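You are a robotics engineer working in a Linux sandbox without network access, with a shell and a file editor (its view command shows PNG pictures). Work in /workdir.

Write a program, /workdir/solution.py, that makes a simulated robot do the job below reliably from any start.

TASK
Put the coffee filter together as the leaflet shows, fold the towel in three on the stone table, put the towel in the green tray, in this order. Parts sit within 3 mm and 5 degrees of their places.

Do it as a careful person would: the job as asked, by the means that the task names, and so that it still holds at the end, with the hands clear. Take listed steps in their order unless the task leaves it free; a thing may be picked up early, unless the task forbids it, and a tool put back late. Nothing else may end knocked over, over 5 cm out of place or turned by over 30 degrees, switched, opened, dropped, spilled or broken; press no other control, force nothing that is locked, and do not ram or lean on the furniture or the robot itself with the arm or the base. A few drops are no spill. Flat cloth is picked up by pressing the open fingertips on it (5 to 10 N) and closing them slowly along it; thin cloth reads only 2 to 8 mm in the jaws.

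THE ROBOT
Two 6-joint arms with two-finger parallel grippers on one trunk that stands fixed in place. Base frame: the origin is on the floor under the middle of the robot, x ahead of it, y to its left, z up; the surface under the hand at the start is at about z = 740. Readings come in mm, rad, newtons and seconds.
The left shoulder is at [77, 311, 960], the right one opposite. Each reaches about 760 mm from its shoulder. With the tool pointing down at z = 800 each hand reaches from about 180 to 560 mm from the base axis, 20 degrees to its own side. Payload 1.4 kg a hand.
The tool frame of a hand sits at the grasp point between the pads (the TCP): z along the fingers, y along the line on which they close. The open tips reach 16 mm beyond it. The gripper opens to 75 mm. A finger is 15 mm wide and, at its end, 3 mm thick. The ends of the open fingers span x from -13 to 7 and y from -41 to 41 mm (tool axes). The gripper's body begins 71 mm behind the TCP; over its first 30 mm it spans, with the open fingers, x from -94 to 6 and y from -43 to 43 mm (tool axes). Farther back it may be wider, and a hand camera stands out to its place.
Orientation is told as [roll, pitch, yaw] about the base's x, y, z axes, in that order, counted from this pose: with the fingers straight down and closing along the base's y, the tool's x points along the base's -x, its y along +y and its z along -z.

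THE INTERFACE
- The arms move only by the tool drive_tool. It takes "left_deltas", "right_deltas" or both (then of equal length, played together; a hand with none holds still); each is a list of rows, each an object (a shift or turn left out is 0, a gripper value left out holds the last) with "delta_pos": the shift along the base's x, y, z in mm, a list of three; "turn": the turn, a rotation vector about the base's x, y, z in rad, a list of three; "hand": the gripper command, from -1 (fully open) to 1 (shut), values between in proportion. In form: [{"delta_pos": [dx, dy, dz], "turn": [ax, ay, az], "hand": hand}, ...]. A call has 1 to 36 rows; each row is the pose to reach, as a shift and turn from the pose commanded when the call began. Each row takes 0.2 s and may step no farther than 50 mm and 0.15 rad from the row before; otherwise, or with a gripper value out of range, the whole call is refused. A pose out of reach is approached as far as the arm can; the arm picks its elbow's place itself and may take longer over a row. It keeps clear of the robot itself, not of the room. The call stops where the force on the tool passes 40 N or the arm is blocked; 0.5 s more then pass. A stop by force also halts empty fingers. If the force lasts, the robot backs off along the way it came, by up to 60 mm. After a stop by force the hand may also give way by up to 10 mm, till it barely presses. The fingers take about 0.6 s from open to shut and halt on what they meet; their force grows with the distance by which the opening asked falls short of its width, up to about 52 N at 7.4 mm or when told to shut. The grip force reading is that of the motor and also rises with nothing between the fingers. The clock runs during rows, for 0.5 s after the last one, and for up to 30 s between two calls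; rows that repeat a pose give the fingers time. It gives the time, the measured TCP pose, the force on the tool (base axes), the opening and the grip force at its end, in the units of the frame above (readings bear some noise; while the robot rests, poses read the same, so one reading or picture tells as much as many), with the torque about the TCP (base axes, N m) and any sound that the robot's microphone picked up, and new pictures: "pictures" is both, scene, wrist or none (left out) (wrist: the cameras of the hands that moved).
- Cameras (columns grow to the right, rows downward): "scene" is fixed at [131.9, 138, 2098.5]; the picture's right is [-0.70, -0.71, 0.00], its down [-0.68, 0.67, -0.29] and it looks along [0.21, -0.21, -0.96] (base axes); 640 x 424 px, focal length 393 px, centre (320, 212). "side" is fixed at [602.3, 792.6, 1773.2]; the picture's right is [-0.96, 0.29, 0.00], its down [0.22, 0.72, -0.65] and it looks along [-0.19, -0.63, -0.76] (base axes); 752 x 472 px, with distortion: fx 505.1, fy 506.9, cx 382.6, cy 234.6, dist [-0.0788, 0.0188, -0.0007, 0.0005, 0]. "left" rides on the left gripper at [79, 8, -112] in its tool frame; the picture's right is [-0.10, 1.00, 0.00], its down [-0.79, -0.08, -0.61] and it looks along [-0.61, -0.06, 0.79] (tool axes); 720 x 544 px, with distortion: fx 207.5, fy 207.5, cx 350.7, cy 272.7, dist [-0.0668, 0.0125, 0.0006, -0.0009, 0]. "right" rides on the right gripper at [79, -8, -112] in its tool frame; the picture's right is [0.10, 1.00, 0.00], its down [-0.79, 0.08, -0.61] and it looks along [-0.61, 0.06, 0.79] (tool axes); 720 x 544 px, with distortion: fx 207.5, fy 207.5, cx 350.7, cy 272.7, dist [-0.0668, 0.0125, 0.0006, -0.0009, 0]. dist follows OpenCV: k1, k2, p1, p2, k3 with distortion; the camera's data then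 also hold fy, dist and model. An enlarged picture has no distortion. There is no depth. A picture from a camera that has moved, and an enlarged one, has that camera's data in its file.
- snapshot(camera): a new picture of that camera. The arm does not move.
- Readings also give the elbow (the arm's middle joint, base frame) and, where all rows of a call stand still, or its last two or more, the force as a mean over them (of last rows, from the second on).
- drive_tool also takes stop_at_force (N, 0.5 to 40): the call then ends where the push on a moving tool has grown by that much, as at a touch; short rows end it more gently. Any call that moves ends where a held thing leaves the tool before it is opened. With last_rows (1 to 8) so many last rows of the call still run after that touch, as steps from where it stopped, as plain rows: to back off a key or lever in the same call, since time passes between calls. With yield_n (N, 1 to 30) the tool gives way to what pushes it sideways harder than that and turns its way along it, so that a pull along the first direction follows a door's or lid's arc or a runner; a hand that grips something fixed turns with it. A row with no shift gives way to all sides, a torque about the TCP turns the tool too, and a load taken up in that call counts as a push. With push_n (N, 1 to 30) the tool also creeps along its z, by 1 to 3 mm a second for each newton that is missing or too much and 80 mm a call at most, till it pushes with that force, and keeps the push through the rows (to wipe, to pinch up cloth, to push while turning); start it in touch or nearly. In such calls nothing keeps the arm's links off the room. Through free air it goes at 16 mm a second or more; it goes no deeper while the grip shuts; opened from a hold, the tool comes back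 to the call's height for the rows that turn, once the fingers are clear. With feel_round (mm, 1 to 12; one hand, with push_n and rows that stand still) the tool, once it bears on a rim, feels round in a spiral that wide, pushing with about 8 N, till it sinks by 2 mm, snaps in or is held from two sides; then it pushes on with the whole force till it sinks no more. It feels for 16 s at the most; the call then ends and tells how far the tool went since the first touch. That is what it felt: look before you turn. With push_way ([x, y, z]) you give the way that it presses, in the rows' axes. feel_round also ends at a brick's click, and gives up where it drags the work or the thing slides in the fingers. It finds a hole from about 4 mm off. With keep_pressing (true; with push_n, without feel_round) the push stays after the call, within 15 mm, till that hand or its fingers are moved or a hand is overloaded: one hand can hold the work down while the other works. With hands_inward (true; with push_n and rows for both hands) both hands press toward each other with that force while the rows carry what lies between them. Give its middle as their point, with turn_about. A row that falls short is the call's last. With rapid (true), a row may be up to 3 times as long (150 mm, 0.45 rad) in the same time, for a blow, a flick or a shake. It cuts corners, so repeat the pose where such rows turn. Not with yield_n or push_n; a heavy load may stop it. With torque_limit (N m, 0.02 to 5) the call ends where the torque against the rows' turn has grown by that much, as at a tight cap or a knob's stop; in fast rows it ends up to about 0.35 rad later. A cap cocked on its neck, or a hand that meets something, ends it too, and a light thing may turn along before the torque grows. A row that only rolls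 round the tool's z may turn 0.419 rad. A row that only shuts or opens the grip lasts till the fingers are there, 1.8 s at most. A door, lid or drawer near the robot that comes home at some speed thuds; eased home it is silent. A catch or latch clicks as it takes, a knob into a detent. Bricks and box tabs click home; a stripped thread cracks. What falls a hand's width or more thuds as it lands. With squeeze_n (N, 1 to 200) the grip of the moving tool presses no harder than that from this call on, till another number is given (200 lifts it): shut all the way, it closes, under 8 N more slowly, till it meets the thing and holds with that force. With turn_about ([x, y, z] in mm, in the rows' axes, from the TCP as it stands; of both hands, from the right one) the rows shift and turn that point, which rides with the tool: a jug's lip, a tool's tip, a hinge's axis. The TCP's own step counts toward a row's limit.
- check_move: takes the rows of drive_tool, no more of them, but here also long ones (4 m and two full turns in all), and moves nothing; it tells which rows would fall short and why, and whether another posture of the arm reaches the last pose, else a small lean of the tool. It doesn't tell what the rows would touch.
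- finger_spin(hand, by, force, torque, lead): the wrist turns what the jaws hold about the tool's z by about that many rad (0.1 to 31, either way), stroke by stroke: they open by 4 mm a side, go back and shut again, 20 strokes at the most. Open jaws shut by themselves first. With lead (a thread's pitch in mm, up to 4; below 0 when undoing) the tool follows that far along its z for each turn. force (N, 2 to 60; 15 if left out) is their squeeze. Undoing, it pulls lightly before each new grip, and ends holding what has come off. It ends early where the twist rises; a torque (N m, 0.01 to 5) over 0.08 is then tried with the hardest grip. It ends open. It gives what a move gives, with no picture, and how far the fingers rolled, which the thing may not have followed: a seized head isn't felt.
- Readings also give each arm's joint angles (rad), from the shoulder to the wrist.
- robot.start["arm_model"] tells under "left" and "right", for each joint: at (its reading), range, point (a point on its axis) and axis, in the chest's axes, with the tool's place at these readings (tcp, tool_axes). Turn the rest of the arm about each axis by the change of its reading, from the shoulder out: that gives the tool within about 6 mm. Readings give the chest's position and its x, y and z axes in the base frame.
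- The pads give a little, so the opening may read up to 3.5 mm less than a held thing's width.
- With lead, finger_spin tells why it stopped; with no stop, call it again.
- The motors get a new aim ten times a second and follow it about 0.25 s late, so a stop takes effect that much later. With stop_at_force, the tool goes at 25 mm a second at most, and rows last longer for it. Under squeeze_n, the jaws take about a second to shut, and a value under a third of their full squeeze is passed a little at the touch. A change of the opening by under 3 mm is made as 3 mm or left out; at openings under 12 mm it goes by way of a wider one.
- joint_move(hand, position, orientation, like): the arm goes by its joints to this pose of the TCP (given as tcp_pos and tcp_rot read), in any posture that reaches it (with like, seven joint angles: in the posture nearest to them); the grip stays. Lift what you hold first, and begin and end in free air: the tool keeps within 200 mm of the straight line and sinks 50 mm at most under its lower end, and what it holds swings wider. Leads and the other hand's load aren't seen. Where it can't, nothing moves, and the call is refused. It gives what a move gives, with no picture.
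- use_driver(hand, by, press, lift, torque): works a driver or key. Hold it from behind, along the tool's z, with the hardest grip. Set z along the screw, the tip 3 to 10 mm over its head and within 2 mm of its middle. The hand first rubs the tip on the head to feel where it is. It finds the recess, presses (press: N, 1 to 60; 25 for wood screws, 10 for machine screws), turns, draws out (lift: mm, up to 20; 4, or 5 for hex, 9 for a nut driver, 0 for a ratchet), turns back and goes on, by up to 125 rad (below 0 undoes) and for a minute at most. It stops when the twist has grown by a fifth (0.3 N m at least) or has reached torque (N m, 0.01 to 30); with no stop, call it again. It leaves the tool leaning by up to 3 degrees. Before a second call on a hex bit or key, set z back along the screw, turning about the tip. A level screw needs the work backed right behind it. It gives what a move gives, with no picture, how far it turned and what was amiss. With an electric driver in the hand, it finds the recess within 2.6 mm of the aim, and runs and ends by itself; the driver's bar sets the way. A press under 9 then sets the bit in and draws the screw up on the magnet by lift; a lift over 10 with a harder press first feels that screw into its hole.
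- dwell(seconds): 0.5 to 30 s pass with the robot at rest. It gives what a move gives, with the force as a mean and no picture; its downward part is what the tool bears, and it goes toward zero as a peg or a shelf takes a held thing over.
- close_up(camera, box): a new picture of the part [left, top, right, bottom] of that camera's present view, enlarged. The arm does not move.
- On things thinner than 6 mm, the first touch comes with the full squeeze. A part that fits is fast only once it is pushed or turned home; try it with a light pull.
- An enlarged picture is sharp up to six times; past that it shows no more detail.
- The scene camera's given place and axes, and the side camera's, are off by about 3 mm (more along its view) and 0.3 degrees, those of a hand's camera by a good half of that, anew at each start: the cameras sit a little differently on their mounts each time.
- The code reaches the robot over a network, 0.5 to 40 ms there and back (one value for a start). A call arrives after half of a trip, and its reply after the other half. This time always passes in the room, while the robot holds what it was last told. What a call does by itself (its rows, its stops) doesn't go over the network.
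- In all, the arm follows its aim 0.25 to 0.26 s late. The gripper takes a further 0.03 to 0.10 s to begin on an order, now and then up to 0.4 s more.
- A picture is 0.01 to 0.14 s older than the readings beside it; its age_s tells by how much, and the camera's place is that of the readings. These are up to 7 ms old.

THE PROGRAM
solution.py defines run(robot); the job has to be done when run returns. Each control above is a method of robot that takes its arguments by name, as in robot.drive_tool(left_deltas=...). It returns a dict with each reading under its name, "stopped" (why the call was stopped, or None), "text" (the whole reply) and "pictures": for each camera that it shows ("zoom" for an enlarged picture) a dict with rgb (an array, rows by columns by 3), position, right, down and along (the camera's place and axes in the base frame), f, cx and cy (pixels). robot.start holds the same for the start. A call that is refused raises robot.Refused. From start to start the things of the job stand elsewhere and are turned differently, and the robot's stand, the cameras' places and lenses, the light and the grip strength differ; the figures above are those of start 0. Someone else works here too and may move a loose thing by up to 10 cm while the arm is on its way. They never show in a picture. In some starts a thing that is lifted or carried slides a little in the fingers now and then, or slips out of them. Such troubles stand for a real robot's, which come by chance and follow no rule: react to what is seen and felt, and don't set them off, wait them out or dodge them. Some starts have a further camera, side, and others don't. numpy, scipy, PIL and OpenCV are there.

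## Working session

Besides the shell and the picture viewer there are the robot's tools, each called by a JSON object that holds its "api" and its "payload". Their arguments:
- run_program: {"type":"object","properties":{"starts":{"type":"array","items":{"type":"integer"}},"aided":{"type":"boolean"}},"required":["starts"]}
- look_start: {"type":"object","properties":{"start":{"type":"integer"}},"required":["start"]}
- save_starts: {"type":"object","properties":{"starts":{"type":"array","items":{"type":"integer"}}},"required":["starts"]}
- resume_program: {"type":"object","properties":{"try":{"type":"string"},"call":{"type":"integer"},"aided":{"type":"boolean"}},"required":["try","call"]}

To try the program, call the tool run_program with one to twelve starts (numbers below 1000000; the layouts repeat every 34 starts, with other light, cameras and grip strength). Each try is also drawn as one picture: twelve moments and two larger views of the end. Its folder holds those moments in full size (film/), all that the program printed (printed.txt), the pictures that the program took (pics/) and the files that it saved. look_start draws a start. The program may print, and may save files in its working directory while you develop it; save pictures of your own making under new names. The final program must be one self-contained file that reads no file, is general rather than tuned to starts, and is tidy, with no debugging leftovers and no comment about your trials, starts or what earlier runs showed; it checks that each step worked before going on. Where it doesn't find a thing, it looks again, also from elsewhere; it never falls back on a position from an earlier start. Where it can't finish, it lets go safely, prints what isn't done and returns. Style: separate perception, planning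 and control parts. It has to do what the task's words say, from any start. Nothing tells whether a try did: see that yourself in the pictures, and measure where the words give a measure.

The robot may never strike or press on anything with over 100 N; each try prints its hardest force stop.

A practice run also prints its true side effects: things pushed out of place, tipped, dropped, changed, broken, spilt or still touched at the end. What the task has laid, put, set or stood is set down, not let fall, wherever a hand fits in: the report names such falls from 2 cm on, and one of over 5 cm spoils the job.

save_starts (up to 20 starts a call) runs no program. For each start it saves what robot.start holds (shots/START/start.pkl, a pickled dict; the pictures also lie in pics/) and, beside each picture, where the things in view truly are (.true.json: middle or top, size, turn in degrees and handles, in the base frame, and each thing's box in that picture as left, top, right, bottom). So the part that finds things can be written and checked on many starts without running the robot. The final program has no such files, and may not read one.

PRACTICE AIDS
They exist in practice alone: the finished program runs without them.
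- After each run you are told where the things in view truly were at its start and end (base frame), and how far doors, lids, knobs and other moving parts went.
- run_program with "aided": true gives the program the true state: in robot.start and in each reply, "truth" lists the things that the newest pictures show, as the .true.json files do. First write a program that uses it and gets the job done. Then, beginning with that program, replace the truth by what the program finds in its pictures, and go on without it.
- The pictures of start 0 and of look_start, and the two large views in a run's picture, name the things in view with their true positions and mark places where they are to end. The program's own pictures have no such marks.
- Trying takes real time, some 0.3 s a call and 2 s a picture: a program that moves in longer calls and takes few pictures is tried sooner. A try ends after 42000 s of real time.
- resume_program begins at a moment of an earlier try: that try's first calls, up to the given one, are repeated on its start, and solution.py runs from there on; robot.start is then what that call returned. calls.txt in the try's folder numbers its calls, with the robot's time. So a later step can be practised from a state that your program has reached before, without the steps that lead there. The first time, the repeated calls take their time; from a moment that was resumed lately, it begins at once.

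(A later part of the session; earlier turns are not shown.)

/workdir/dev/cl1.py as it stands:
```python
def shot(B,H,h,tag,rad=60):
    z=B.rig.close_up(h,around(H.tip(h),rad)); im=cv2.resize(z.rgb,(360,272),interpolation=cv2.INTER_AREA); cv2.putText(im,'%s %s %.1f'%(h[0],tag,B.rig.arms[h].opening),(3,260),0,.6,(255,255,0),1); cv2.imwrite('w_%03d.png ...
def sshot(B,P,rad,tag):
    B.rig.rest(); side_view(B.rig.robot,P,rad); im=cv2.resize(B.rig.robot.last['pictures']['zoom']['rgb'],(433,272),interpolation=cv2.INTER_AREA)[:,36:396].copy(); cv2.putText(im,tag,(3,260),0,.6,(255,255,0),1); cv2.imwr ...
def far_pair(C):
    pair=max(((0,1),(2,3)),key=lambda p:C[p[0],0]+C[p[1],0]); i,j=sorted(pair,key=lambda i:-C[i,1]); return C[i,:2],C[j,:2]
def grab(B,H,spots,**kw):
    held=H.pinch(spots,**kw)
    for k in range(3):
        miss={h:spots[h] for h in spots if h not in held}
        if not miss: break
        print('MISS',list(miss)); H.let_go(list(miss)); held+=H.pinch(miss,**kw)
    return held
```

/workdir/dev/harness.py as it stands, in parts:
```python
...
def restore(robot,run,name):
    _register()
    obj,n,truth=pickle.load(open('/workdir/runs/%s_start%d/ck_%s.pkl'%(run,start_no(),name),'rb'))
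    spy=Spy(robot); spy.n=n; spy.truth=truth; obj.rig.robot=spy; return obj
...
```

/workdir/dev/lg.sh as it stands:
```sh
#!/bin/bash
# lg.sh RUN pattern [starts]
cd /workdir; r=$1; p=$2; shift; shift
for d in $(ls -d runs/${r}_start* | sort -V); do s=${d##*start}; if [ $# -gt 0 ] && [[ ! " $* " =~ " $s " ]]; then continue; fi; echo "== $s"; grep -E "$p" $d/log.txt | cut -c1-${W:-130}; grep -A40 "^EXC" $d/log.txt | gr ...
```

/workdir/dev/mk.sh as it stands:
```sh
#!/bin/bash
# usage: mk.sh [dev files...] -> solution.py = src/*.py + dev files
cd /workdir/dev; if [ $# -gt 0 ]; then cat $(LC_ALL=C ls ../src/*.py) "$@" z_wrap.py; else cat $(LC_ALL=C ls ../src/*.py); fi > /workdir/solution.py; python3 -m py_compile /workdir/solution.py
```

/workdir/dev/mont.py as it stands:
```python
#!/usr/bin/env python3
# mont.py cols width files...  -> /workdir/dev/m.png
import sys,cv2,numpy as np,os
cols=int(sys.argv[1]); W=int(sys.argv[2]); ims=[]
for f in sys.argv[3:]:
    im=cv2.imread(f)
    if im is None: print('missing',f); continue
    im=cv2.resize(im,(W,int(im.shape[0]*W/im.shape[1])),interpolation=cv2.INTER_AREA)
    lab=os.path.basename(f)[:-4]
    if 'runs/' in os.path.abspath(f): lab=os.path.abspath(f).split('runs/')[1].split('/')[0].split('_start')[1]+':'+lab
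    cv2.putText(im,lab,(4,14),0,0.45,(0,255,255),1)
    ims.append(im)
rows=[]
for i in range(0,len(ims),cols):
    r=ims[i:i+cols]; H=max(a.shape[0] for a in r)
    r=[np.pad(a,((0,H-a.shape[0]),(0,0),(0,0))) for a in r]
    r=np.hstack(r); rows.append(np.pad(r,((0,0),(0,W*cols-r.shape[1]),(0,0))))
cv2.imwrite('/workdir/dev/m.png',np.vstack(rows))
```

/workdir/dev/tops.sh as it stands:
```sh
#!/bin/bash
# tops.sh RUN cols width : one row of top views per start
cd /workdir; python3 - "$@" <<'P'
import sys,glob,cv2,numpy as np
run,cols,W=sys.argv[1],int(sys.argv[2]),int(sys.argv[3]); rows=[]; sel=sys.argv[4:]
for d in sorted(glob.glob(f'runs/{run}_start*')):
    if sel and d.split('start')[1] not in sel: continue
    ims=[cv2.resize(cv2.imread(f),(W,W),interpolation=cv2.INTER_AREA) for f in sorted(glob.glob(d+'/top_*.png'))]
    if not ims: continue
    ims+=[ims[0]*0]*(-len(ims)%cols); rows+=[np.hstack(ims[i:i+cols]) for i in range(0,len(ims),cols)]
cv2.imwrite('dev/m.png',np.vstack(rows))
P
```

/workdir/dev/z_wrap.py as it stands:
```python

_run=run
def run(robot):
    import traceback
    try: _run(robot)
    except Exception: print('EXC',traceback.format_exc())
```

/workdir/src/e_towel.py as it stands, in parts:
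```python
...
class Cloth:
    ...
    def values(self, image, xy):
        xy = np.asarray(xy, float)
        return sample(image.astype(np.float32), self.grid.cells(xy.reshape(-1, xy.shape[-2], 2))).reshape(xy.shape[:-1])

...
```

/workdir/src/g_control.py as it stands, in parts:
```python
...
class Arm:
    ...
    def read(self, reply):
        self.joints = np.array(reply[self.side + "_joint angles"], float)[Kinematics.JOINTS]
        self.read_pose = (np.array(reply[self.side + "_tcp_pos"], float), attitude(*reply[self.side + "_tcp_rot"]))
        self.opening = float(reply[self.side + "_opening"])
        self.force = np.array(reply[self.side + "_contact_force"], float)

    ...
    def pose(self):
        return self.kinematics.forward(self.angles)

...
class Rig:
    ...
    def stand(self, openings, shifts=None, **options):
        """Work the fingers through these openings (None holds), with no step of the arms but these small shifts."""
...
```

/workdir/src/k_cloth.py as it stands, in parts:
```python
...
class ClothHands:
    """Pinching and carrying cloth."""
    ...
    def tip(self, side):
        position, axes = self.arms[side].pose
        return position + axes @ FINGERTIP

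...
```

{"api": "run_program", "payload": {"starts": [0,2,4,5,6,7,8,11,12,13,15,16], "aided": true}}

```text
start 0: the program ran to its end; ended at 450 s after 355 calls; force stops 0; side effects: none; picture: runs/029_start0/film.png
truly, at the start (base frame, mm): plain filter cup middle [513.0, 236.0, 777.0], turned -84.0 degrees; pierced filter chamber middle [397.0, 287.0, 779.0], turned 83.0 degrees; filter plunger middle [232.0, 169.0, 773.0], turned 129.0 degrees; filter lid middle [407.0, 206.0, 761.0], turned 90.0 degrees; towel middle [470.0, -72.0, 768.0], its own corners [[510.0, -87.0, 741.0], [473.0, -181.0, 741.0], [502.0, -144.0, 776.0], [420.0, -24.0, 743.0]], 16% lying open; stone table top [545.0, -100.0, 740.0], turned -90.0 degrees; towel tray top [346.0, -455.0, 744.0], turned -83.0 degrees; coffee filter board middle [372.0, 206.0, 744.0], turned -90.0 degrees; green tray middle [346.0, -455.0, 751.0], turned -83.0 degrees
truly, at the end (base frame, mm): plain filter cup middle [471.0, 243.0, 777.0], turned -88.0 degrees; pierced filter chamber middle [470.0, 243.0, 833.0], turned 75.0 degrees; filter plunger middle [470.0, 241.0, 831.0], turned -156.0 degrees; filter lid middle [470.0, 244.0, 873.0], turned 50.0 degrees; towel middle [375.0, -472.0, 756.0], its own corners [[484.0, -398.0, 752.0], [237.0, -484.0, 745.0], [296.0, -381.0, 747.0], [447.0, -471.0, 745.0]], 27% lying open; stone table top [545.0, -100.0, 740.0], turned -90.0 degrees; towel tray top [346.0, -455.0, 744.0], turned -83.0 degrees; green tray middle [346.0, -455.0, 751.0], turned -83.0 degrees; coffee filter board middle [372.0, 205.0, 744.0], turned -90.0 degrees

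start 2: the program ran to its end; ended at 705 s after 535 calls; force stops 0; side effects: checked towel is still touched; picture: runs/029_start2/film.png
truly, at the start (base frame, mm): plain filter cup middle [568.0, 279.0, 775.0], turned -71.0 degrees; pierced filter chamber middle [372.0, 250.0, 782.0], turned 91.0 degrees; filter plunger middle [272.0, 287.0, 773.0], turned 126.0 degrees; filter lid middle [468.0, 203.0, 761.0], turned 41.0 degrees; towel middle [516.0, -14.0, 763.0], its own corners [[558.0, -32.0, 741.0], [512.0, -127.0, 741.0], [546.0, -94.0, 769.0], [583.0, 88.0, 741.0]], 22% lying open; stone table top [595.0, -50.0, 740.0], turned -90.0 degrees; towel tray top [387.0, -386.0, 744.0], turned -93.0 degrees; coffee filter board middle [407.0, 251.0, 744.0], turned -89.0 degrees; green tray middle [387.0, -386.0, 751.0], turned -93.0 degrees
truly, at the end (base frame, mm): plain filter cup middle [469.0, 275.0, 777.0], turned -111.0 degrees; pierced filter chamber middle [469.0, 275.0, 833.0], turned 104.0 degrees; filter plunger middle [468.0, 275.0, 831.0], turned 168.0 degrees; filter lid middle [469.0, 275.0, 873.0], turned 85.0 degrees; towel middle [297.0, -68.0, 751.0], its own corners [[277.0, 21.0, 741.0], [311.0, -202.0, 792.0], [449.0, -35.0, 742.0], [305.0, 81.0, 741.0]], 41% lying open; stone table top [595.0, -50.0, 740.0], turned -90.0 degrees; towel tray top [387.0, -386.0, 744.0], turned -93.0 degrees; green tray middle [387.0, -386.0, 751.0], turned -93.0 degrees; coffee filter board middle [407.0, 251.0, 744.0], turned -89.0 degrees

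start 4: the program ran to its end; ended at 587 s after 423 calls; force stops 0; side effects: none; picture: runs/029_start4/film.png
truly, at the start (base frame, mm): plain filter cup middle [577.0, 276.0, 777.0], turned -28.0 degrees; pierced filter chamber middle [318.0, 240.0, 782.0], turned -114.0 degrees; filter plunger middle [294.0, 323.0, 773.0], turned -167.0 degrees; filter lid middle [466.0, 300.0, 761.0], turned 93.0 degrees; towel middle [499.0, -58.0, 761.0], its own corners [[565.0, -69.0, 741.0], [538.0, -157.0, 741.0], [508.0, -147.0, 765.0], [416.0, 2.0, 741.0]], 23% lying open; stone table top [595.0, -50.0, 740.0], turned -90.0 degrees; towel tray top [393.0, -372.0, 744.0], turned -97.0 degrees; coffee filter board middle [431.0, 298.0, 744.0], turned -87.0 degrees; green tray middle [393.0, -372.0, 751.0], turned -97.0 degrees
truly, at the end (base frame, mm): plain filter cup middle [393.0, 296.0, 777.0], turned -24.0 degrees; pierced filter chamber middle [394.0, 297.0, 833.0], turned -100.0 degrees; filter plunger middle [394.0, 294.0, 831.0], turned 152.0 degrees; filter lid middle [394.0, 297.0, 873.0], turned 127.0 degrees; towel middle [422.0, 14.0, 747.0], its own corners [[596.0, -88.0, 741.0], [473.0, 34.0, 741.0], [333.0, 123.0, 741.0], [445.0, -58.0, 759.0]], 47% lying open; stone table top [595.0, -50.0, 740.0], turned -90.0 degrees; towel tray top [393.0, -372.0, 744.0], turned -97.0 degrees; green tray middle [393.0, -372.0, 751.0], turned -97.0 degrees; coffee filter board middle [431.0, 298.0, 744.0], turned -87.0 degrees

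start 5: the program ran to its end; ended at 541 s after 423 calls; force stops 0; side effects: none; picture: runs/029_start5/film.png
truly, at the start (base frame, mm): plain filter cup middle [520.0, 223.0, 777.0], turned -105.0 degrees; pierced filter chamber middle [410.0, 92.0, 779.0], turned 19.0 degrees; filter plunger middle [330.0, 228.0, 773.0], turned -115.0 degrees; filter lid middle [554.0, 114.0, 758.0], turned -5.0 degrees; towel middle [460.0, -211.0, 760.0], its own corners [[526.0, -224.0, 741.0], [477.0, -284.0, 741.0], [451.0, -330.0, 753.0], [359.0, -89.0, 741.0]], 29% lying open; stone table top [595.0, -150.0, 740.0], turned -90.0 degrees; towel tray top [441.0, -485.0, 744.0], turned -75.0 degrees; coffee filter board middle [406.0, 174.0, 744.0], turned -84.0 degrees; green tray middle [441.0, -485.0, 751.0], turned -75.0 degrees
truly, at the end (base frame, mm): plain filter cup middle [474.0, 205.0, 777.0], turned -107.0 degrees; pierced filter chamber middle [475.0, 205.0, 833.0], turned 38.0 degrees; filter plunger middle [473.0, 205.0, 831.0], turned -116.0 degrees; filter lid middle [475.0, 205.0, 873.0], turned 2.0 degrees; towel middle [375.0, -88.0, 743.0], its own corners [[515.0, 69.0, 743.0], [518.0, -210.0, 755.0], [386.0, -228.0, 750.0], [397.0, 31.0, 743.0]], 65% lying open; stone table top [595.0, -150.0, 740.0], turned -90.0 degrees; towel tray top [441.0, -485.0, 744.0], turned -75.0 degrees; coffee filter board middle [406.0, 174.0, 744.0], turned -84.0 degrees; green tray middle [441.0, -485.0, 751.0], turned -75.0 degrees

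start 6: the program ran to its end; ended at 608 s after 442 calls; force stops 0; side effects: none; picture: runs/029_start6/film.png
truly, at the start (base frame, mm): plain filter cup middle [526.0, 247.0, 777.0], turned 80.0 degrees; pierced filter chamber middle [490.0, 342.0, 782.0], turned -136.0 degrees; filter plunger middle [354.0, 368.0, 771.0], turned -172.0 degrees; filter lid middle [339.0, 243.0, 761.0], turned 72.0 degrees; towel middle [379.0, 31.0, 763.0], its own corners [[433.0, 37.0, 741.0], [444.0, -79.0, 741.0], [394.0, -71.0, 754.0], [272.0, 73.0, 741.0]], 25% lying open; stone table top [595.0, 0.0, 740.0], turned -90.0 degrees; towel tray top [435.0, -289.0, 744.0], turned -85.0 degrees; coffee filter board middle [453.0, 300.0, 744.0], turned -86.0 degrees; green tray middle [435.0, -289.0, 751.0], turned -85.0 degrees
truly, at the end (base frame, mm): plain filter cup middle [432.0, 299.0, 777.0], turned 87.0 degrees; pierced filter chamber middle [431.0, 298.0, 833.0], turned -145.0 degrees; filter plunger middle [430.0, 297.0, 831.0], turned 175.0 degrees; filter lid middle [432.0, 298.0, 873.0], turned 82.0 degrees; towel middle [426.0, -1.0, 753.0], its own corners [[413.0, 83.0, 747.0], [540.0, 74.0, 753.0], [445.0, -119.0, 741.0], [478.0, -32.0, 741.0]], 29% lying open; stone table top [595.0, 0.0, 740.0], turned -90.0 degrees; towel tray top [435.0, -289.0, 744.0], turned -85.0 degrees; green tray middle [435.0, -289.0, 751.0], turned -85.0 degrees; coffee filter board middle [453.0, 300.0, 744.0], turned -86.0 degrees

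start 7: the program ran to its end; ended at 312 s after 298 calls; force stops 0; side effects: none; picture: runs/029_start7/film.png
truly, at the start (base frame, mm): plain filter cup middle [532.0, 343.0, 777.0], turned 176.0 degrees; pierced filter chamber middle [377.0, 298.0, 779.0], turned 85.0 degrees; filter plunger middle [290.0, 422.0, 773.0], turned -11.0 degrees; filter lid middle [479.0, 430.0, 761.0], turned 159.0 degrees; towel middle [408.0, 105.0, 769.0], its own corners [[452.0, 114.0, 741.0], [429.0, 12.0, 741.0], [441.0, 10.0, 760.0], [335.0, 156.0, 749.0]], 16% lying open; stone table top [595.0, 50.0, 740.0], turned -90.0 degrees; towel tray top [413.0, -200.0, 744.0], turned -87.0 degrees; coffee filter board middle [406.0, 384.0, 744.0], turned -83.0 degrees; green tray middle [413.0, -200.0, 751.0], turned -87.0 degrees
truly, at the end (base frame, mm): plain filter cup middle [422.0, 381.0, 777.0], turned -175.0 degrees; pierced filter chamber middle [422.0, 380.0, 833.0], turned 99.0 degrees; filter plunger middle [421.0, 379.0, 831.0], turned -54.0 degrees; filter lid middle [423.0, 380.0, 873.0], turned 179.0 degrees; towel middle [295.0, 192.0, 758.0], its own corners [[367.0, 148.0, 750.0], [356.0, 55.0, 741.0], [223.0, 155.0, 741.0], [301.0, 310.0, 752.0]], 26% lying open; stone table top [595.0, 50.0, 740.0], turned -90.0 degrees; towel tray top [413.0, -200.0, 744.0], turned -87.0 degrees; coffee filter board middle [406.0, 384.0, 744.0], turned -83.0 degrees; green tray middle [413.0, -200.0, 751.0], turned -87.0 degrees

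start 8: the program ran to its end; ended at 606 s after 428 calls; force stops 0; side effects: checked towel is still touched; picture: runs/029_start8/film.png
truly, at the start (base frame, mm): plain filter cup middle [592.0, 292.0, 775.0], turned -130.0 degrees; pierced filter chamber middle [322.0, 299.0, 782.0], turned -100.0 degrees; filter plunger middle [340.0, 187.0, 773.0], turned -34.0 degrees; filter lid middle [496.0, 195.0, 760.0], turned -77.0 degrees; towel middle [377.0, -43.0, 763.0], its own corners [[439.0, -45.0, 741.0], [417.0, -132.0, 741.0], [411.0, -130.0, 741.0], [278.0, -28.0, 741.0]], 20% lying open; stone table top [595.0, -50.0, 740.0], turned -90.0 degrees; towel tray top [418.0, -310.0, 744.0], turned -82.0 degrees; coffee filter board middle [436.0, 256.0, 744.0], turned -80.0 degrees; green tray middle [418.0, -310.0, 751.0], turned -82.0 degrees
truly, at the end (base frame, mm): plain filter cup middle [468.0, 296.0, 777.0], turned -111.0 degrees; pierced filter chamber middle [469.0, 296.0, 833.0], turned -98.0 degrees; filter plunger middle [470.0, 295.0, 831.0], turned -13.0 degrees; filter lid middle [469.0, 296.0, 873.0], turned -64.0 degrees; towel middle [352.0, -24.0, 750.0], its own corners [[326.0, -230.0, 766.0], [467.0, -99.0, 754.0], [258.0, 154.0, 741.0], [475.0, 81.0, 751.0]], 47% lying open; stone table top [595.0, -50.0, 740.0], turned -90.0 degrees; towel tray top [418.0, -310.0, 744.0], turned -82.0 degrees; green tray middle [418.0, -310.0, 751.0], turned -82.0 degrees; coffee filter board middle [436.0, 256.0, 744.0], turned -80.0 degrees

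start 11: the program ran to its end; ended at 588 s after 480 calls; force stops 0; side effects: none; picture: runs/029_start11/film.png
truly, at the start (base frame, mm): plain filter cup middle [534.0, 152.0, 777.0], turned 88.0 degrees; pierced filter chamber middle [382.0, 264.0, 782.0], turned 58.0 degrees; filter plunger middle [221.0, 244.0, 770.0], turned -57.0 degrees; filter lid middle [521.0, 233.0, 761.0], turned 69.0 degrees; towel middle [434.0, -112.0, 762.0], its own corners [[481.0, -129.0, 741.0], [442.0, -219.0, 741.0], [453.0, -206.0, 752.0], [454.0, 2.0, 741.0]], 21% lying open; stone table top [545.0, -100.0, 740.0], turned -90.0 degrees; towel tray top [370.0, -419.0, 744.0], turned -86.0 degrees; green tray middle [370.0, -419.0, 751.0], turned -86.0 degrees; coffee filter board middle [385.0, 204.0, 744.0], turned -89.0 degrees
truly, at the end (base frame, mm): plain filter cup middle [454.0, 203.0, 777.0], turned 95.0 degrees; pierced filter chamber middle [454.0, 203.0, 833.0], turned 65.0 degrees; filter plunger middle [455.0, 203.0, 831.0], turned -109.0 degrees; filter lid middle [454.0, 203.0, 873.0], turned 75.0 degrees; towel middle [342.0, -55.0, 743.0], its own corners [[486.0, 98.0, 741.0], [495.0, -171.0, 748.0], [358.0, -197.0, 744.0], [341.0, 61.0, 744.0]], 66% lying open; stone table top [545.0, -100.0, 740.0], turned -90.0 degrees; towel tray top [370.0, -419.0, 744.0], turned -86.0 degrees; green tray middle [370.0, -419.0, 751.0], turned -86.0 degrees; coffee filter board middle [386.0, 204.0, 744.0], turned -89.0 degrees

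start 12: the program ran to its end; ended at 642 s after 514 calls; force stops 0; side effects: checked towel is still touched; picture: runs/029_start12/film.png
truly, at the start (base frame, mm): plain filter cup middle [502.0, 264.0, 777.0], turned 50.0 degrees; pierced filter chamber middle [341.0, 327.0, 782.0], turned 78.0 degrees; filter plunger middle [239.0, 368.0, 773.0], turned 149.0 degrees; filter lid middle [492.0, 373.0, 758.0], turned -17.0 degrees; towel middle [447.0, -10.0, 764.0], its own corners [[492.0, -22.0, 741.0], [464.0, -126.0, 741.0], [477.0, -89.0, 764.0], [478.0, 102.0, 741.0]], 21% lying open; stone table top [545.0, 0.0, 740.0], turned -90.0 degrees; towel tray top [337.0, -246.0, 744.0], turned -89.0 degrees; green tray middle [337.0, -246.0, 751.0], turned -89.0 degrees; coffee filter board middle [375.0, 320.0, 744.0], turned -102.0 degrees
truly, at the end (base frame, mm): plain filter cup middle [498.0, 292.0, 777.0], turned 29.0 degrees; pierced filter chamber middle [498.0, 292.0, 833.0], turned 69.0 degrees; filter plunger middle [497.0, 291.0, 831.0], turned 138.0 degrees; filter lid middle [499.0, 292.0, 873.0], turned -28.0 degrees; towel middle [257.0, 7.0, 751.0], its own corners [[309.0, -117.0, 743.0], [281.0, -136.0, 761.0], [370.0, 182.0, 741.0], [244.0, 150.0, 743.0]], 50% lying open; stone table top [545.0, 0.0, 740.0], turned -90.0 degrees; towel tray top [337.0, -246.0, 744.0], turned -89.0 degrees; green tray middle [337.0, -246.0, 751.0], turned -89.0 degrees; coffee filter board middle [375.0, 320.0, 744.0], turned -102.0 degrees

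start 13: the program ran to its end; ended at 617 s after 468 calls; force stops 0; side effects: checked towel is still touched; picture: runs/029_start13/film.png
truly, at the start (base frame, mm): plain filter cup middle [590.0, 328.0, 775.0], turned 15.0 degrees; pierced filter chamber middle [496.0, 327.0, 782.0], turned 87.0 degrees; filter plunger middle [287.0, 407.0, 773.0], turned 166.0 degrees; filter lid middle [318.0, 296.0, 759.0], turned 180.0 degrees; towel middle [381.0, 87.0, 769.0], its own corners [[437.0, 78.0, 741.0], [448.0, -15.0, 741.0], [449.0, 23.0, 771.0], [369.0, 187.0, 741.0]], 17% lying open; stone table top [595.0, 50.0, 740.0], turned -90.0 degrees; towel tray top [450.0, -303.0, 744.0], turned -104.0 degrees; coffee filter board middle [425.0, 373.0, 744.0], turned -89.0 degrees; green tray middle [450.0, -303.0, 751.0], turned -104.0 degrees
truly, at the end (base frame, mm): plain filter cup middle [458.0, 390.0, 777.0], turned -16.0 degrees; pierced filter chamber middle [458.0, 390.0, 833.0], turned 106.0 degrees; filter plunger middle [457.0, 389.0, 831.0], turned 130.0 degrees; filter lid middle [457.0, 389.0, 873.0], turned -144.0 degrees; towel middle [343.0, -49.0, 769.0], its own corners [[401.0, -150.0, 748.0], [331.0, -156.0, 788.0], [387.0, 103.0, 760.0], [411.0, 77.0, 756.0]], 24% lying open; stone table top [595.0, 50.0, 740.0], turned -90.0 degrees; towel tray top [450.0, -303.0, 744.0], turned -104.0 degrees; green tray middle [450.0, -303.0, 751.0], turned -104.0 degrees; coffee filter board middle [425.0, 373.0, 744.0], turned -89.0 degrees

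start 15: the program ran to its end; ended at 458 s after 401 calls; force stops 0; side effects: none; picture: runs/029_start15/film.png
truly, at the start (base frame, mm): plain filter cup middle [548.0, 228.0, 777.0], turned -107.0 degrees; pierced filter chamber middle [373.0, 297.0, 782.0], turned -158.0 degrees; filter plunger middle [290.0, 302.0, 773.0], turned -64.0 degrees; filter lid middle [472.0, 285.0, 761.0], turned 83.0 degrees; towel middle [516.0, -39.0, 763.0], its own corners [[563.0, -44.0, 741.0], [525.0, -153.0, 741.0], [543.0, -118.0, 765.0], [554.0, 100.0, 741.0]], 21% lying open; stone table top [595.0, -50.0, 740.0], turned -90.0 degrees; towel tray top [411.0, -299.0, 744.0], turned -96.0 degrees; green tray middle [411.0, -299.0, 751.0], turned -96.0 degrees; coffee filter board middle [438.0, 290.0, 744.0], turned -97.0 degrees
truly, at the end (base frame, mm): plain filter cup middle [533.0, 320.0, 777.0], turned -98.0 degrees; pierced filter chamber middle [533.0, 320.0, 833.0], turned -154.0 degrees; filter plunger middle [532.0, 319.0, 831.0], turned -65.0 degrees; filter lid middle [533.0, 319.0, 873.0], turned 63.0 degrees; towel middle [420.0, -300.0, 756.0], its own corners [[562.0, -339.0, 745.0], [346.0, -343.0, 750.0], [283.0, -271.0, 760.0], [541.0, -296.0, 762.0]], 26% lying open; stone table top [595.0, -50.0, 740.0], turned -90.0 degrees; towel tray top [411.0, -299.0, 744.0], turned -96.0 degrees; green tray middle [411.0, -299.0, 751.0], turned -96.0 degrees; coffee filter board middle [438.0, 289.0, 744.0], turned -97.0 degrees

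start 16: the program ran to its end; ended at 619 s after 500 calls; force stops 0; side effects: none; picture: runs/029_start16/film.png
truly, at the start (base frame, mm): plain filter cup middle [589.0, 187.0, 776.0], turned 110.0 degrees; pierced filter chamber middle [586.0, 276.0, 780.0], turned -50.0 degrees; filter plunger middle [294.0, 280.0, 770.0], turned -36.0 degrees; filter lid middle [326.0, 134.0, 760.0], turned 92.0 degrees; towel middle [423.0, -103.0, 759.0], its own corners [[476.0, -99.0, 741.0], [448.0, -193.0, 741.0], [430.0, -208.0, 749.0], [319.0, -25.0, 741.0]], 24% lying open; stone table top [595.0, -100.0, 740.0], turned -90.0 degrees; towel tray top [406.0, -389.0, 744.0], turned -98.0 degrees; green tray middle [406.0, -389.0, 751.0], turned -98.0 degrees; coffee filter board middle [428.0, 210.0, 744.0], turned -87.0 degrees
truly, at the end (base frame, mm): plain filter cup middle [462.0, 211.0, 777.0], turned 18.0 degrees; pierced filter chamber middle [462.0, 212.0, 833.0], turned -56.0 degrees; filter plunger middle [461.0, 211.0, 831.0], turned 3.0 degrees; filter lid middle [462.0, 212.0, 873.0], turned 111.0 degrees; towel middle [391.0, -120.0, 750.0], its own corners [[504.0, 55.0, 747.0], [306.0, -76.0, 752.0], [325.0, -176.0, 760.0], [408.0, -117.0, 741.0]], 32% lying open; stone table top [595.0, -100.0, 740.0], turned -90.0 degrees; towel tray top [406.0, -389.0, 744.0], turned -98.0 degrees; green tray middle [406.0, -389.0, 751.0], turned -98.0 degrees; coffee filter board middle [428.0, 210.0, 744.0], turned -87.0 degrees
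```

```bash
cd /workdir; cat runs/029_start*/log.txt | grep '^PINCH' | awk '{k=$4" "$5; n[k]++; if ($9<0.6) m[k]++; else if ($9>28) b[k]++} END {for (k in n) print k, n[k], "miss", m[k]+0, "blocked", b[k]+0}' | sort; W=120 dev/lg.sh 029 'TROUBLE|FILTERFAIL' | cut -c1-150; ./dev/tops.sh 029 8 240 0 15 5
```

```text
end V- 7 miss 0 blocked 0
flat V0 18 miss 6 blocked 0
flat V1 14 miss 5 blocked 0
flat V2 23 miss 8 blocked 0
flat V3 20 miss 7 blocked 0
tip V- 54 miss 0 blocked 0
== 0
run>run>run>from_table>is_folded>    if DEV['n2']>1: raise SystemError('done')>SystemError: done>
== 2
TROUBLE #491 the hands have no room to lay the towel run>from_both_hands>stretch>go>first_fit
run>run>run>dev_g>    if J.rig.robot.t>DEV.get('limit',1e9)+60: raise SystemError('time')>SystemError: time>
== 4
TROUBLE #259 the hands have no room to lay the towel run>from_both_hands>stretch>go>first_fit
TROUBLE #367 the hands have no room to lay the towel run>from_both_hands>stretch>go>first_fit
run>run>run>from_table>dev_sv>    if self.rig.robot.t>DEV.get('limit',1e9): raise SystemError('time')>SystemError: time>
== 5
run>run>run>from_table>dev_sv>    if self.rig.robot.t>DEV.get('limit',1e9): raise SystemError('time')>SystemError: time>
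== 6
TROUBLE #397 the hands have no room to lay the towel run>from_both_hands>stretch>go>first_fit
TROUBLE #437 the hands have no room to lay the towel run>from_both_hands>stretch>go>first_fit
run>run>run>from_table>dev_sv>    if self.rig.robot.t>DEV.get('limit',1e9): raise SystemError('time')>SystemError: time>
== 7
TROUBLE #264 the hands have no room to lay the towel run>from_both_hands>stretch>go>first_fit
TROUBLE #270 the towel is not to be seen run>from_table>survey
TROUBLE #274 the towel is not to be seen run>from_table>survey
TROUBLE #278 the towel is not to be seen run>from_table>survey
TROUBLE #282 the towel is not to be seen run>from_table>survey
TROUBLE #286 the towel is not to be seen run>from_table>survey
TROUBLE #290 the towel is not to be seen run>from_table>survey
TROUBLE #294 the towel is not to be seen run>from_table>survey
run>run>run>from_table>dev_sv>survey>    raise Failure("the towel is not to be seen")><run_path>.Failure: the towel is not to be seen>
== 8
TROUBLE #340 the hands have no room to lay the towel run>from_both_hands>stretch>go>first_fit
TROUBLE #383 the hands have no room to lay the towel run>from_both_hands>stretch>go>first_fit
run>run>run>dev_g>    if J.rig.robot.t>DEV.get('limit',1e9)+60: raise SystemError('time')>SystemError: time>
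== 11
run>run>run>from_table>dev_sv>    if self.rig.robot.t>DEV.get('limit',1e9): raise SystemError('time')>SystemError: time>
== 12
TROUBLE #430 the hands have no room to lay the towel run>from_both_hands>stretch>go>first_fit
run>run>run>dev_g>    if J.rig.robot.t>DEV.get('limit',1e9)+60: raise SystemError('time')>SystemError: time>
== 13
TROUBLE #350 the hands have no room to lay the towel run>from_both_hands>stretch>go>first_fit
run>run>run>dev_g>    if J.rig.robot.t>DEV.get('limit',1e9)+60: raise SystemError('time')>SystemError: time>
== 15
run>run>run>from_table>is_folded>    if DEV['n2']>1: raise SystemError('done')>SystemError: done>
== 16
TROUBLE #495 the hands have no room to lay the towel run>from_both_hands>stretch>go>first_fit
run>run>run>from_table>dev_sv>    if self.rig.robot.t>DEV.get('limit',1e9): raise SystemError('time')>SystemError: time>
```

View /workdir/dev/m.png

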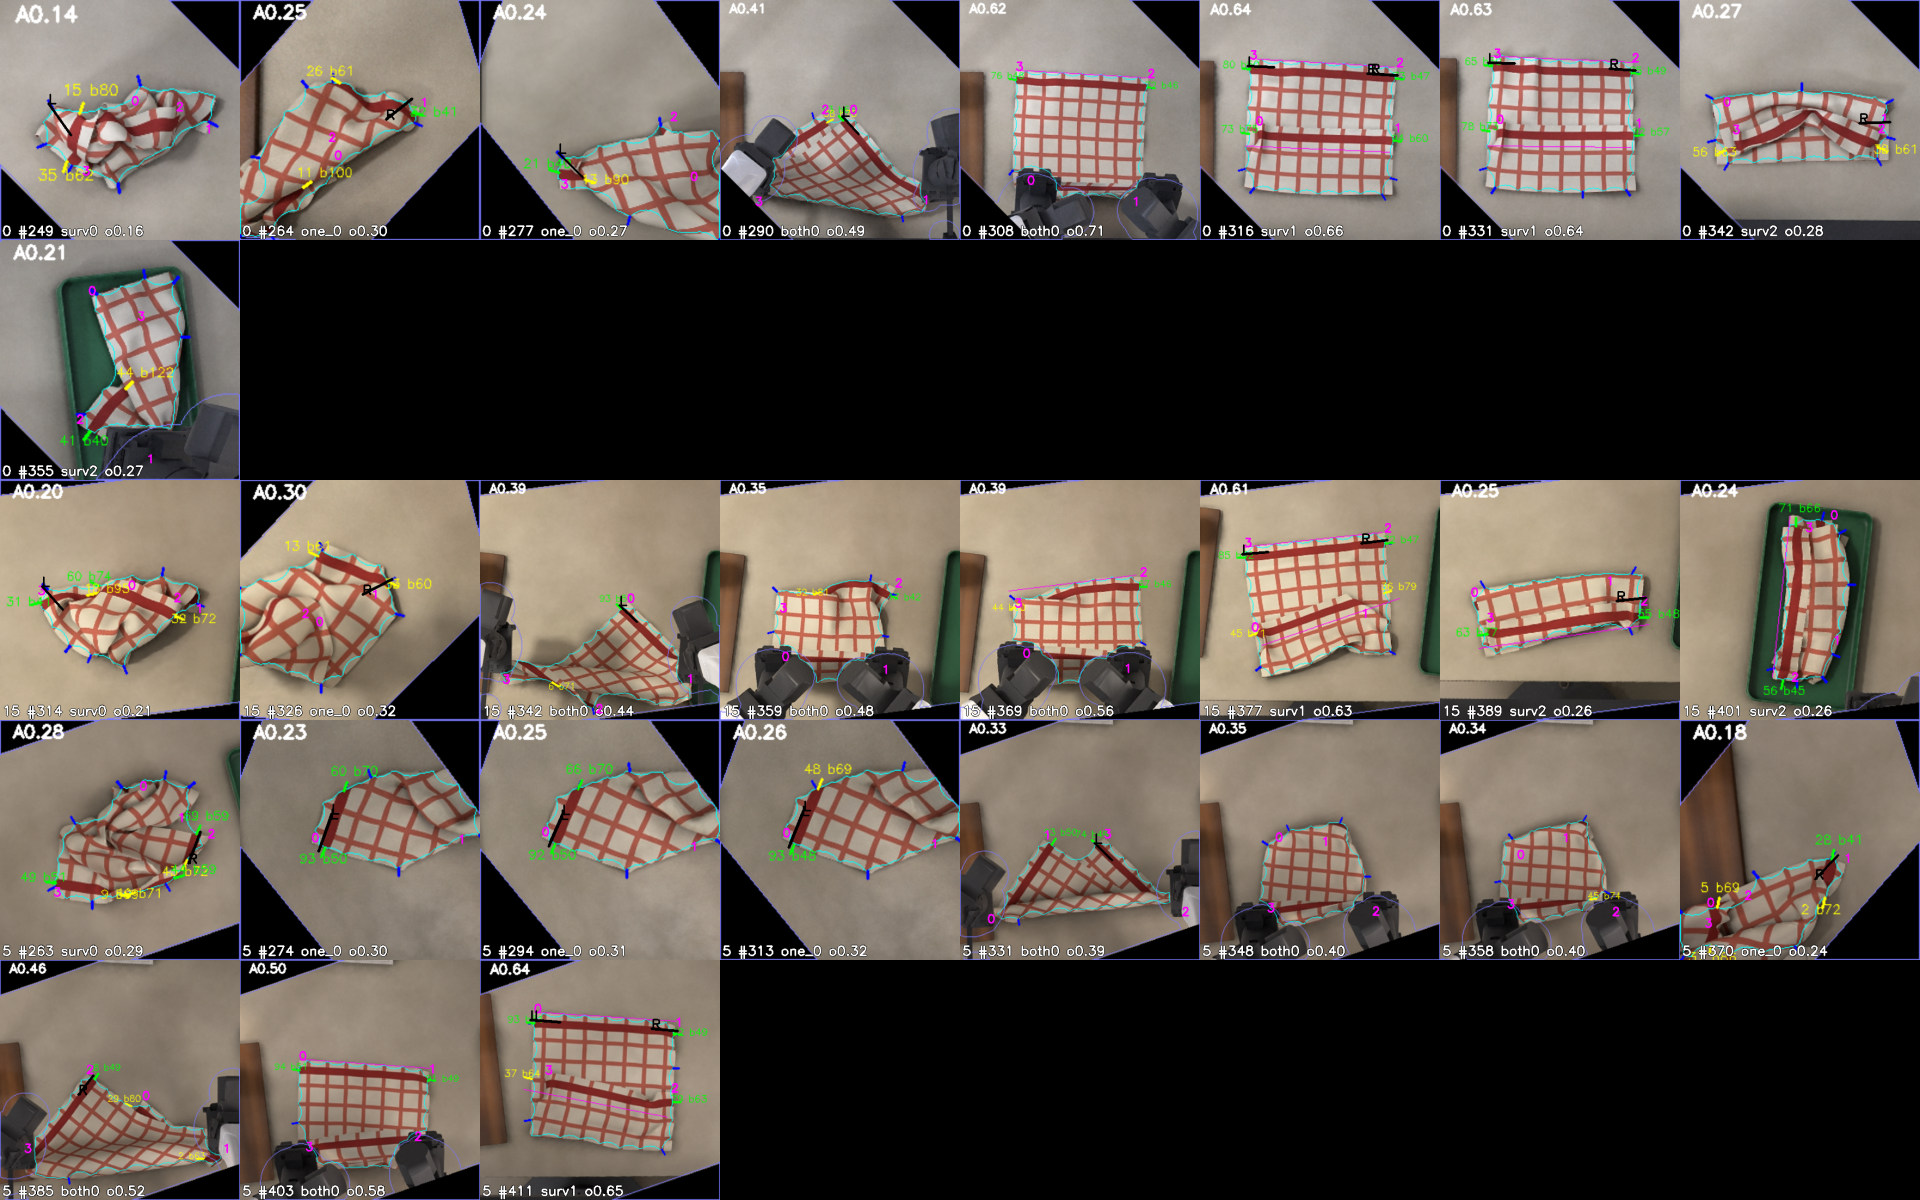

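```bash
cd /workdir; W=100 dev/lg.sh 029 'PINCH.*flat' | grep -v '^run' | sed 's/PINCH //; s/flat //; s/ b[0-9]* w[0-9]*//' | paste -sd'|' | sed 's/|== /\n== /g; s/  */ /g'
```

```text
== 0|#296 left V3 op 2.6 tilt 0.23 err [ 7.7 -0.1 5.7]|#319 left V2 op 2.9 tilt 0.11 err [-2.6 -1.9 1.5]|#319 right V2 op 0.0 tilt 0.12 err [ 2.5 -2.7 -0.2]|#324 right V2 op 0.0 tilt 0.12 err [ 3.5 -0.4 -0.4]|#334 left V1 op 3.9 tilt 0.14 err [ 7. -1.4 0.8]|#334 right V1 op 3.9 tilt 0.11 err [-1.6 -3.1 -0.4]
== 2|#464 right V3 op 2.5 tilt 0.34 err [8.5 1.1 0.2]|#491 right V1 op 2.8 tilt 0.29 err [7.4 2.8 0.3]|#502 right V0 op 3.1 tilt 0.13 err [1.8 7. 1.6]|#530 left V1 op 0.0 tilt 0.11 err [-4.2 -2.4 -0.2]|#535 left V1 op 2.8 tilt 0.09 err [-2.3 3.8 -1.3]
== 4|#246 right V2 op 2.9 tilt 0.11 err [-1.3 -2.2 -0.2]|#281 right V3 op 2.5 tilt 0.09 err [-1.6 -2.8 0. ]|#298 left V3 op 1.7 tilt 0.10 err [ 0. -6.2 -1. ]|#319 left V2 op 2.1 tilt 0.11 err [-0. 8.5 -0.2]|#367 left V3 op 2.5 tilt 0.34 err [9.4 0.4 2.2]|#376 left V3 op 2.5 tilt 0.12 err [5.7 4. 0.6]|#406 right V0 op 2.7 tilt 0.28 err [ 6.5 -3.7 2.2]
== 5|#266 right V2 op 2.7 tilt 0.11 err [-2.1 -4.4 0.4]|#278 left V3 op 0.0 tilt 0.10 err [ 1. -1.2 -0.4]|#283 left V3 op 0.4 tilt 0.10 err [-0.9 1.5 -1.5]|#297 left V0 op 0.4 tilt 0.12 err [-0.1 0.7 1.6]|#302 left V0 op 0.0 tilt 0.11 err [-1.4 -2.6 -1.1]|#316 left V3 op 0.0 tilt 0.12 err [2.4 3.6 2. ]|#321 left V3 op 2.7 tilt 0.11 err [-1.1 5.6 -1.6]|#337 left V2 op 2.7 tilt 0.44 err [ 7.9 -3.2 1.3]|#391 right V2 op 2.3 tilt 0.14 err [ 3.5 -0.3 1.7]|#415 left V1 op 0.0 tilt 0.17 err [ 2.8 0.2 -0.8]|#415 right V3 op 11.8 tilt 0.12 err [4.1 2.5 1.1]|#420 left V1 op 0.0 tilt 0.18 err [ 2.8 -1.3 0.5]
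== 6|#346 left V1 op 0.0 tilt 0.65 err [10.5 5.9 2.3]|#351 left V1 op 2.0 tilt 0.58 err [6.7 6.7 2.8]|#383 right V2 op 2.4 tilt 0.10 err [-3.6 1.7 -2.7]
== 7
== 8|#285 left V2 op 0.0 tilt 0.12 err [-2.9 -2.4 0.2]|#290 left V2 op 0.0 tilt 0.09 err [-1.1 9. 0.3]|#336 left V1 op 0.0 tilt 0.52 err [15.6 7.1 5.2]|#340 left V1 op 2.6 tilt 0.43 err [7.3 3.6 4.6]|#349 right V0 op 0.0 tilt 0.10 err [-0. -6. -0.1]|#354 right V0 op 2.3 tilt 0.10 err [ -2.4 -11.5 -0.5]|#383 right V3 op 3.1 tilt 0.34 err [ 7.5 -1.5 0.8]|#394 right V0 op 2.6 tilt 0.13 err [ 3.5 -0.9 1.3]|#421 left V2 op 0.0 tilt 0.28 err [5.6 3.4 4. ]|#426 left V2 op 0.0 tilt 0.28 err [6.1 2.7 3.3]
== 11|#385 left V0 op 0.0 tilt 0.14 err [ 4.7 -2.6 2.8]|#390 left V0 op 2.0 tilt 0.13 err [ 3.9 -1.1 -0.5]|#414 right V0 op 2.6 tilt 0.14 err [ 1.4 -0.5 0.4]|#436 left V3 op 0.0 tilt 0.38 err [ 5.2 -0. -2.5]|#436 right V1 op 4.9 tilt 0.12 err [0.2 1.7 0. ]|#441 left V3 op 0.0 tilt 0.37 err [ 4.8 2.2 -2.4]|#450 left V2 op 2.6 tilt 0.34 err [ 7. -6.7 -2.5]|#450 right V2 op 2.5 tilt 0.13 err [ 0.6 4.2 -0.3]|#472 left V2 op 0.0 tilt 0.13 err [ 3.4 -1. 1.4]|#472 right V0 op 3.4 tilt 0.13 err [ 1.9 0.3 -0.3]|#477 left V2 op 0.0 tilt 0.13 err [ 3. 2.3 -3.2]
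== 12|#319 left V2 op 2.3 tilt 0.13 err [ 3.4 0.8 -1.6]|#343 left V0 op 0.0 tilt 0.15 err [ 6.3 -0.2 2.2]|#348 left V0 op 2.3 tilt 0.11 err [ 0.3 5.6 -1.3]|#430 right V0 op 2.0 tilt 0.14 err [2.6 1. 2.2]|#438 left V0 op 2.7 tilt 0.11 err [ 1.1 1.7 -0.2]|#451 right V0 op 2.7 tilt 0.12 err [-0.7 -1.8 1.9]|#468 left V2 op 2.3 tilt 0.13 err [ 1.8 -2. -0.8]|#495 right V1 op 2.0 tilt 0.13 err [ 1.2 5.1 -0.5]
== 13|#292 right V3 op 0.0 tilt 0.10 err [ 1.4 1.2 -4.4]|#297 right V3 op 0.0 tilt 0.11 err [ 3.2 1.4 -3.3]|#350 right V3 op 2.0 tilt 0.44 err [ 7.3 -3.3 -1.1]|#387 left V3 op 1.8 tilt 0.10 err [-1.8 6.1 1.8]|#408 left V0 op 0.0 tilt 0.21 err [-2.8 1.5 2.1]|#414 left V0 op 2.3 tilt 0.10 err [-1.3 5.3 1.1]
== 15|#348 left V3 op 2.4 tilt 0.28 err [ 6.2 1. -0.3]|#381 left V2 op 1.8 tilt 0.14 err [ 5.7 -4.6 -0.4]|#381 right V2 op 2.8 tilt 0.13 err [ 0.6 3.1 -0.4]
== 16|#345 left V2 op 2.3 tilt 0.45 err [11. -3.5 2.7]|#371 right V2 op 2.3 tilt 0.11 err [ 0.4 2.7 -1.9]|#418 right V3 op 2.3 tilt 0.10 err [-1.8 5.3 1.6]|#495 left V1 op 3.3 tilt 0.14 err [ 0.3 -8. 1. ]
```

```bash
cd /workdir; grep -E "^#(27[5-9]|28[0-3]) |^CAL" runs/029_start5/log.txt | cut -c1-200; sed -n '275,279p' runs/029_start5/calls.txt | cut -c1-150; cd dev; cat > e21.py <<'E'
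def wake(robot,run,name='filter'):
    B=restore(robot,run,name); B=getattr(B,'bench',B); rig=B.rig
    for a in rig.arms.values(): a.read(robot.start); a.aim=a.pose; a.unsure=True
    rig.still=False; return B
def run(robot):
    B=wake(robot,'029'); rig=B.rig; H=ClothHands(B); h='left'; w0=rig.arms[h].opening
    def sh(tag):
        shot(B,H,h,tag,45); print(tag,H.tip(h),np.degrees(Rotation.from_matrix(rig.arms[h].pose[1]*[-1,1,-1]).as_euler('xyz')),rig.arms[h].force)
    sh('above'); sshot(B,H.tip(h),50,'above')
    for w in (w0,40,30,20,10,0):
        rig.stand({h:[w]*2},push_n=7.0,push_way=[0,0,-1],squeeze_n=15.,keep_pressing=True); sh('w%d'%w)
    sshot(B,H.tip(h),50,'shut')
E
./mk.sh harness.py cl0.py cl1.py e21.py
```

```text
CAL {'left': (681, 0.43), 'right': (721, 0.37), 'scene': (195, 0.13)} [-0.2  0.7  0.1  2.5  0.5  0.8  0.5  0.8] [ 0.2 -0.1  0.1  1.5 -1.1 -0.1  0.6  1.4] [-7.   1.8] [-12.4   2.9]
#276 t=273/452 l[17] [408.1, -29.6, 769.0] F[-1.1, 0.1, 0.9] op 51.7 
#277 t=274/456 l[1] [407.7, -34.0, 773.4] F[-1.9, 2.0, -0.2] op 51.7 
#278 t=278/472 l[10] [428.9, -41.1, 762.4] F[1.1, -0.6, 2.1] op 0.0 {'push_n': 7.0, 'push_way': [0, 0, -1], 'squeeze_n': 15.0}
#279 t=284/493 l[2] [431.2, -42.9, 762.9] F[-3.4, 3.5, 1.5] op 45.2 
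#280 t=286/499 l[6] [442.2, -34.3, 953.2] F[-1.6, 0.6, -0.4] op 45.2 
#281 t=288/509 l[9] [404.1, -31.0, 771.7] F[0.2, 0.6, 1.5] op 52.4 
#282 t=288/511 l[1] [415.5, -33.6, 770.2] F[-3.1, 2.6, 0.5] op 52.4 
#283 t=296/543 l[10] [441.6, -40.9, 761.1] F[-0.5, -1.7, 8.5] op 0.4 {'push_n': 7.0, 'push_way': [0, 0, -1], 'squeeze_n': 15.0}
275 269.0 s check_move
276 273.0 s drive_tool
277 273.7 s drive_tool
278 278.0 s drive_tool
279 283.7 s drive_tool
```

{"api": "resume_program", "payload": {"try": "029_start5", "call": 277, "aided": true}}

```text
start 5: the program ran to its end; ended at 293 s after 23 calls; force stops 0; side effects: checked towel is still touched; picture: runs/030_start5/film.png
truly, at the start (base frame, mm): plain filter cup middle [520.0, 223.0, 777.0], turned -105.0 degrees; pierced filter chamber middle [410.0, 92.0, 779.0], turned 19.0 degrees; filter plunger middle [330.0, 228.0, 773.0], turned -115.0 degrees; filter lid middle [554.0, 114.0, 758.0], turned -5.0 degrees; towel middle [460.0, -211.0, 760.0], its own corners [[526.0, -224.0, 741.0], [477.0, -284.0, 741.0], [451.0, -330.0, 753.0], [359.0, -89.0, 741.0]], 29% lying open; stone table top [595.0, -150.0, 740.0], turned -90.0 degrees; towel tray top [441.0, -485.0, 744.0], turned -75.0 degrees; coffee filter board middle [406.0, 174.0, 744.0], turned -84.0 degrees; green tray middle [441.0, -485.0, 751.0], turned -75.0 degrees
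truly, at the end (base frame, mm): plain filter cup middle [474.0, 205.0, 777.0], turned -107.0 degrees; pierced filter chamber middle [475.0, 205.0, 833.0], turned 38.0 degrees; filter plunger middle [473.0, 205.0, 831.0], turned -116.0 degrees; filter lid middle [475.0, 205.0, 873.0], turned 2.0 degrees; towel middle [429.0, -209.0, 782.0], its own corners [[418.0, -15.0, 741.0], [394.0, -225.0, 741.0], [373.0, -291.0, 934.0], [420.0, -296.0, 741.0]], 29% lying open; stone table top [595.0, -150.0, 740.0], turned -90.0 degrees; towel tray top [441.0, -485.0, 744.0], turned -75.0 degrees; coffee filter board middle [406.0, 174.0, 744.0], turned -84.0 degrees; green tray middle [441.0, -485.0, 751.0], turned -75.0 degrees; coffee filter leaflet middle [836.0, 40.0, 873.0], turned -93.0 degrees
```

```bash
cd /workdir; grep -vE '^#' runs/030_start5/log.txt | cut -c1-120; python3 dev/mont.py 3 600 runs/030_start5/w_*.png
```

```text
above [397.3 -25.9 751.7] [   1.2   -5.9 -109.8] [-2.   2.6 -0.9]
w51 [395.9 -24.4 742. ] [   0.8   -5.7 -109.8] [-1.   0.5  0.9]
w40 [397.1 -25.9 738. ] [   1.2   -5.7 -110.1] [ 0.4 -0.1  9.6]
w30 [399.1 -24.7 738. ] [   1.6   -5.4 -110.1] [ 0.7 -0.8  9.3]
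w20 [402.1 -25.1 738.1] [   2.2   -5.4 -110.2] [ 0.2 -0.6  8. ]
w10 [402.4 -27.3 737.9] [   2.5   -5.3 -110.6] [ 2.4 -2.4  7.9]
w0 [402.7 -26.5 738.4] [   2.3   -5.3 -110.5] [ 1.7 -1.7  8.8]
```

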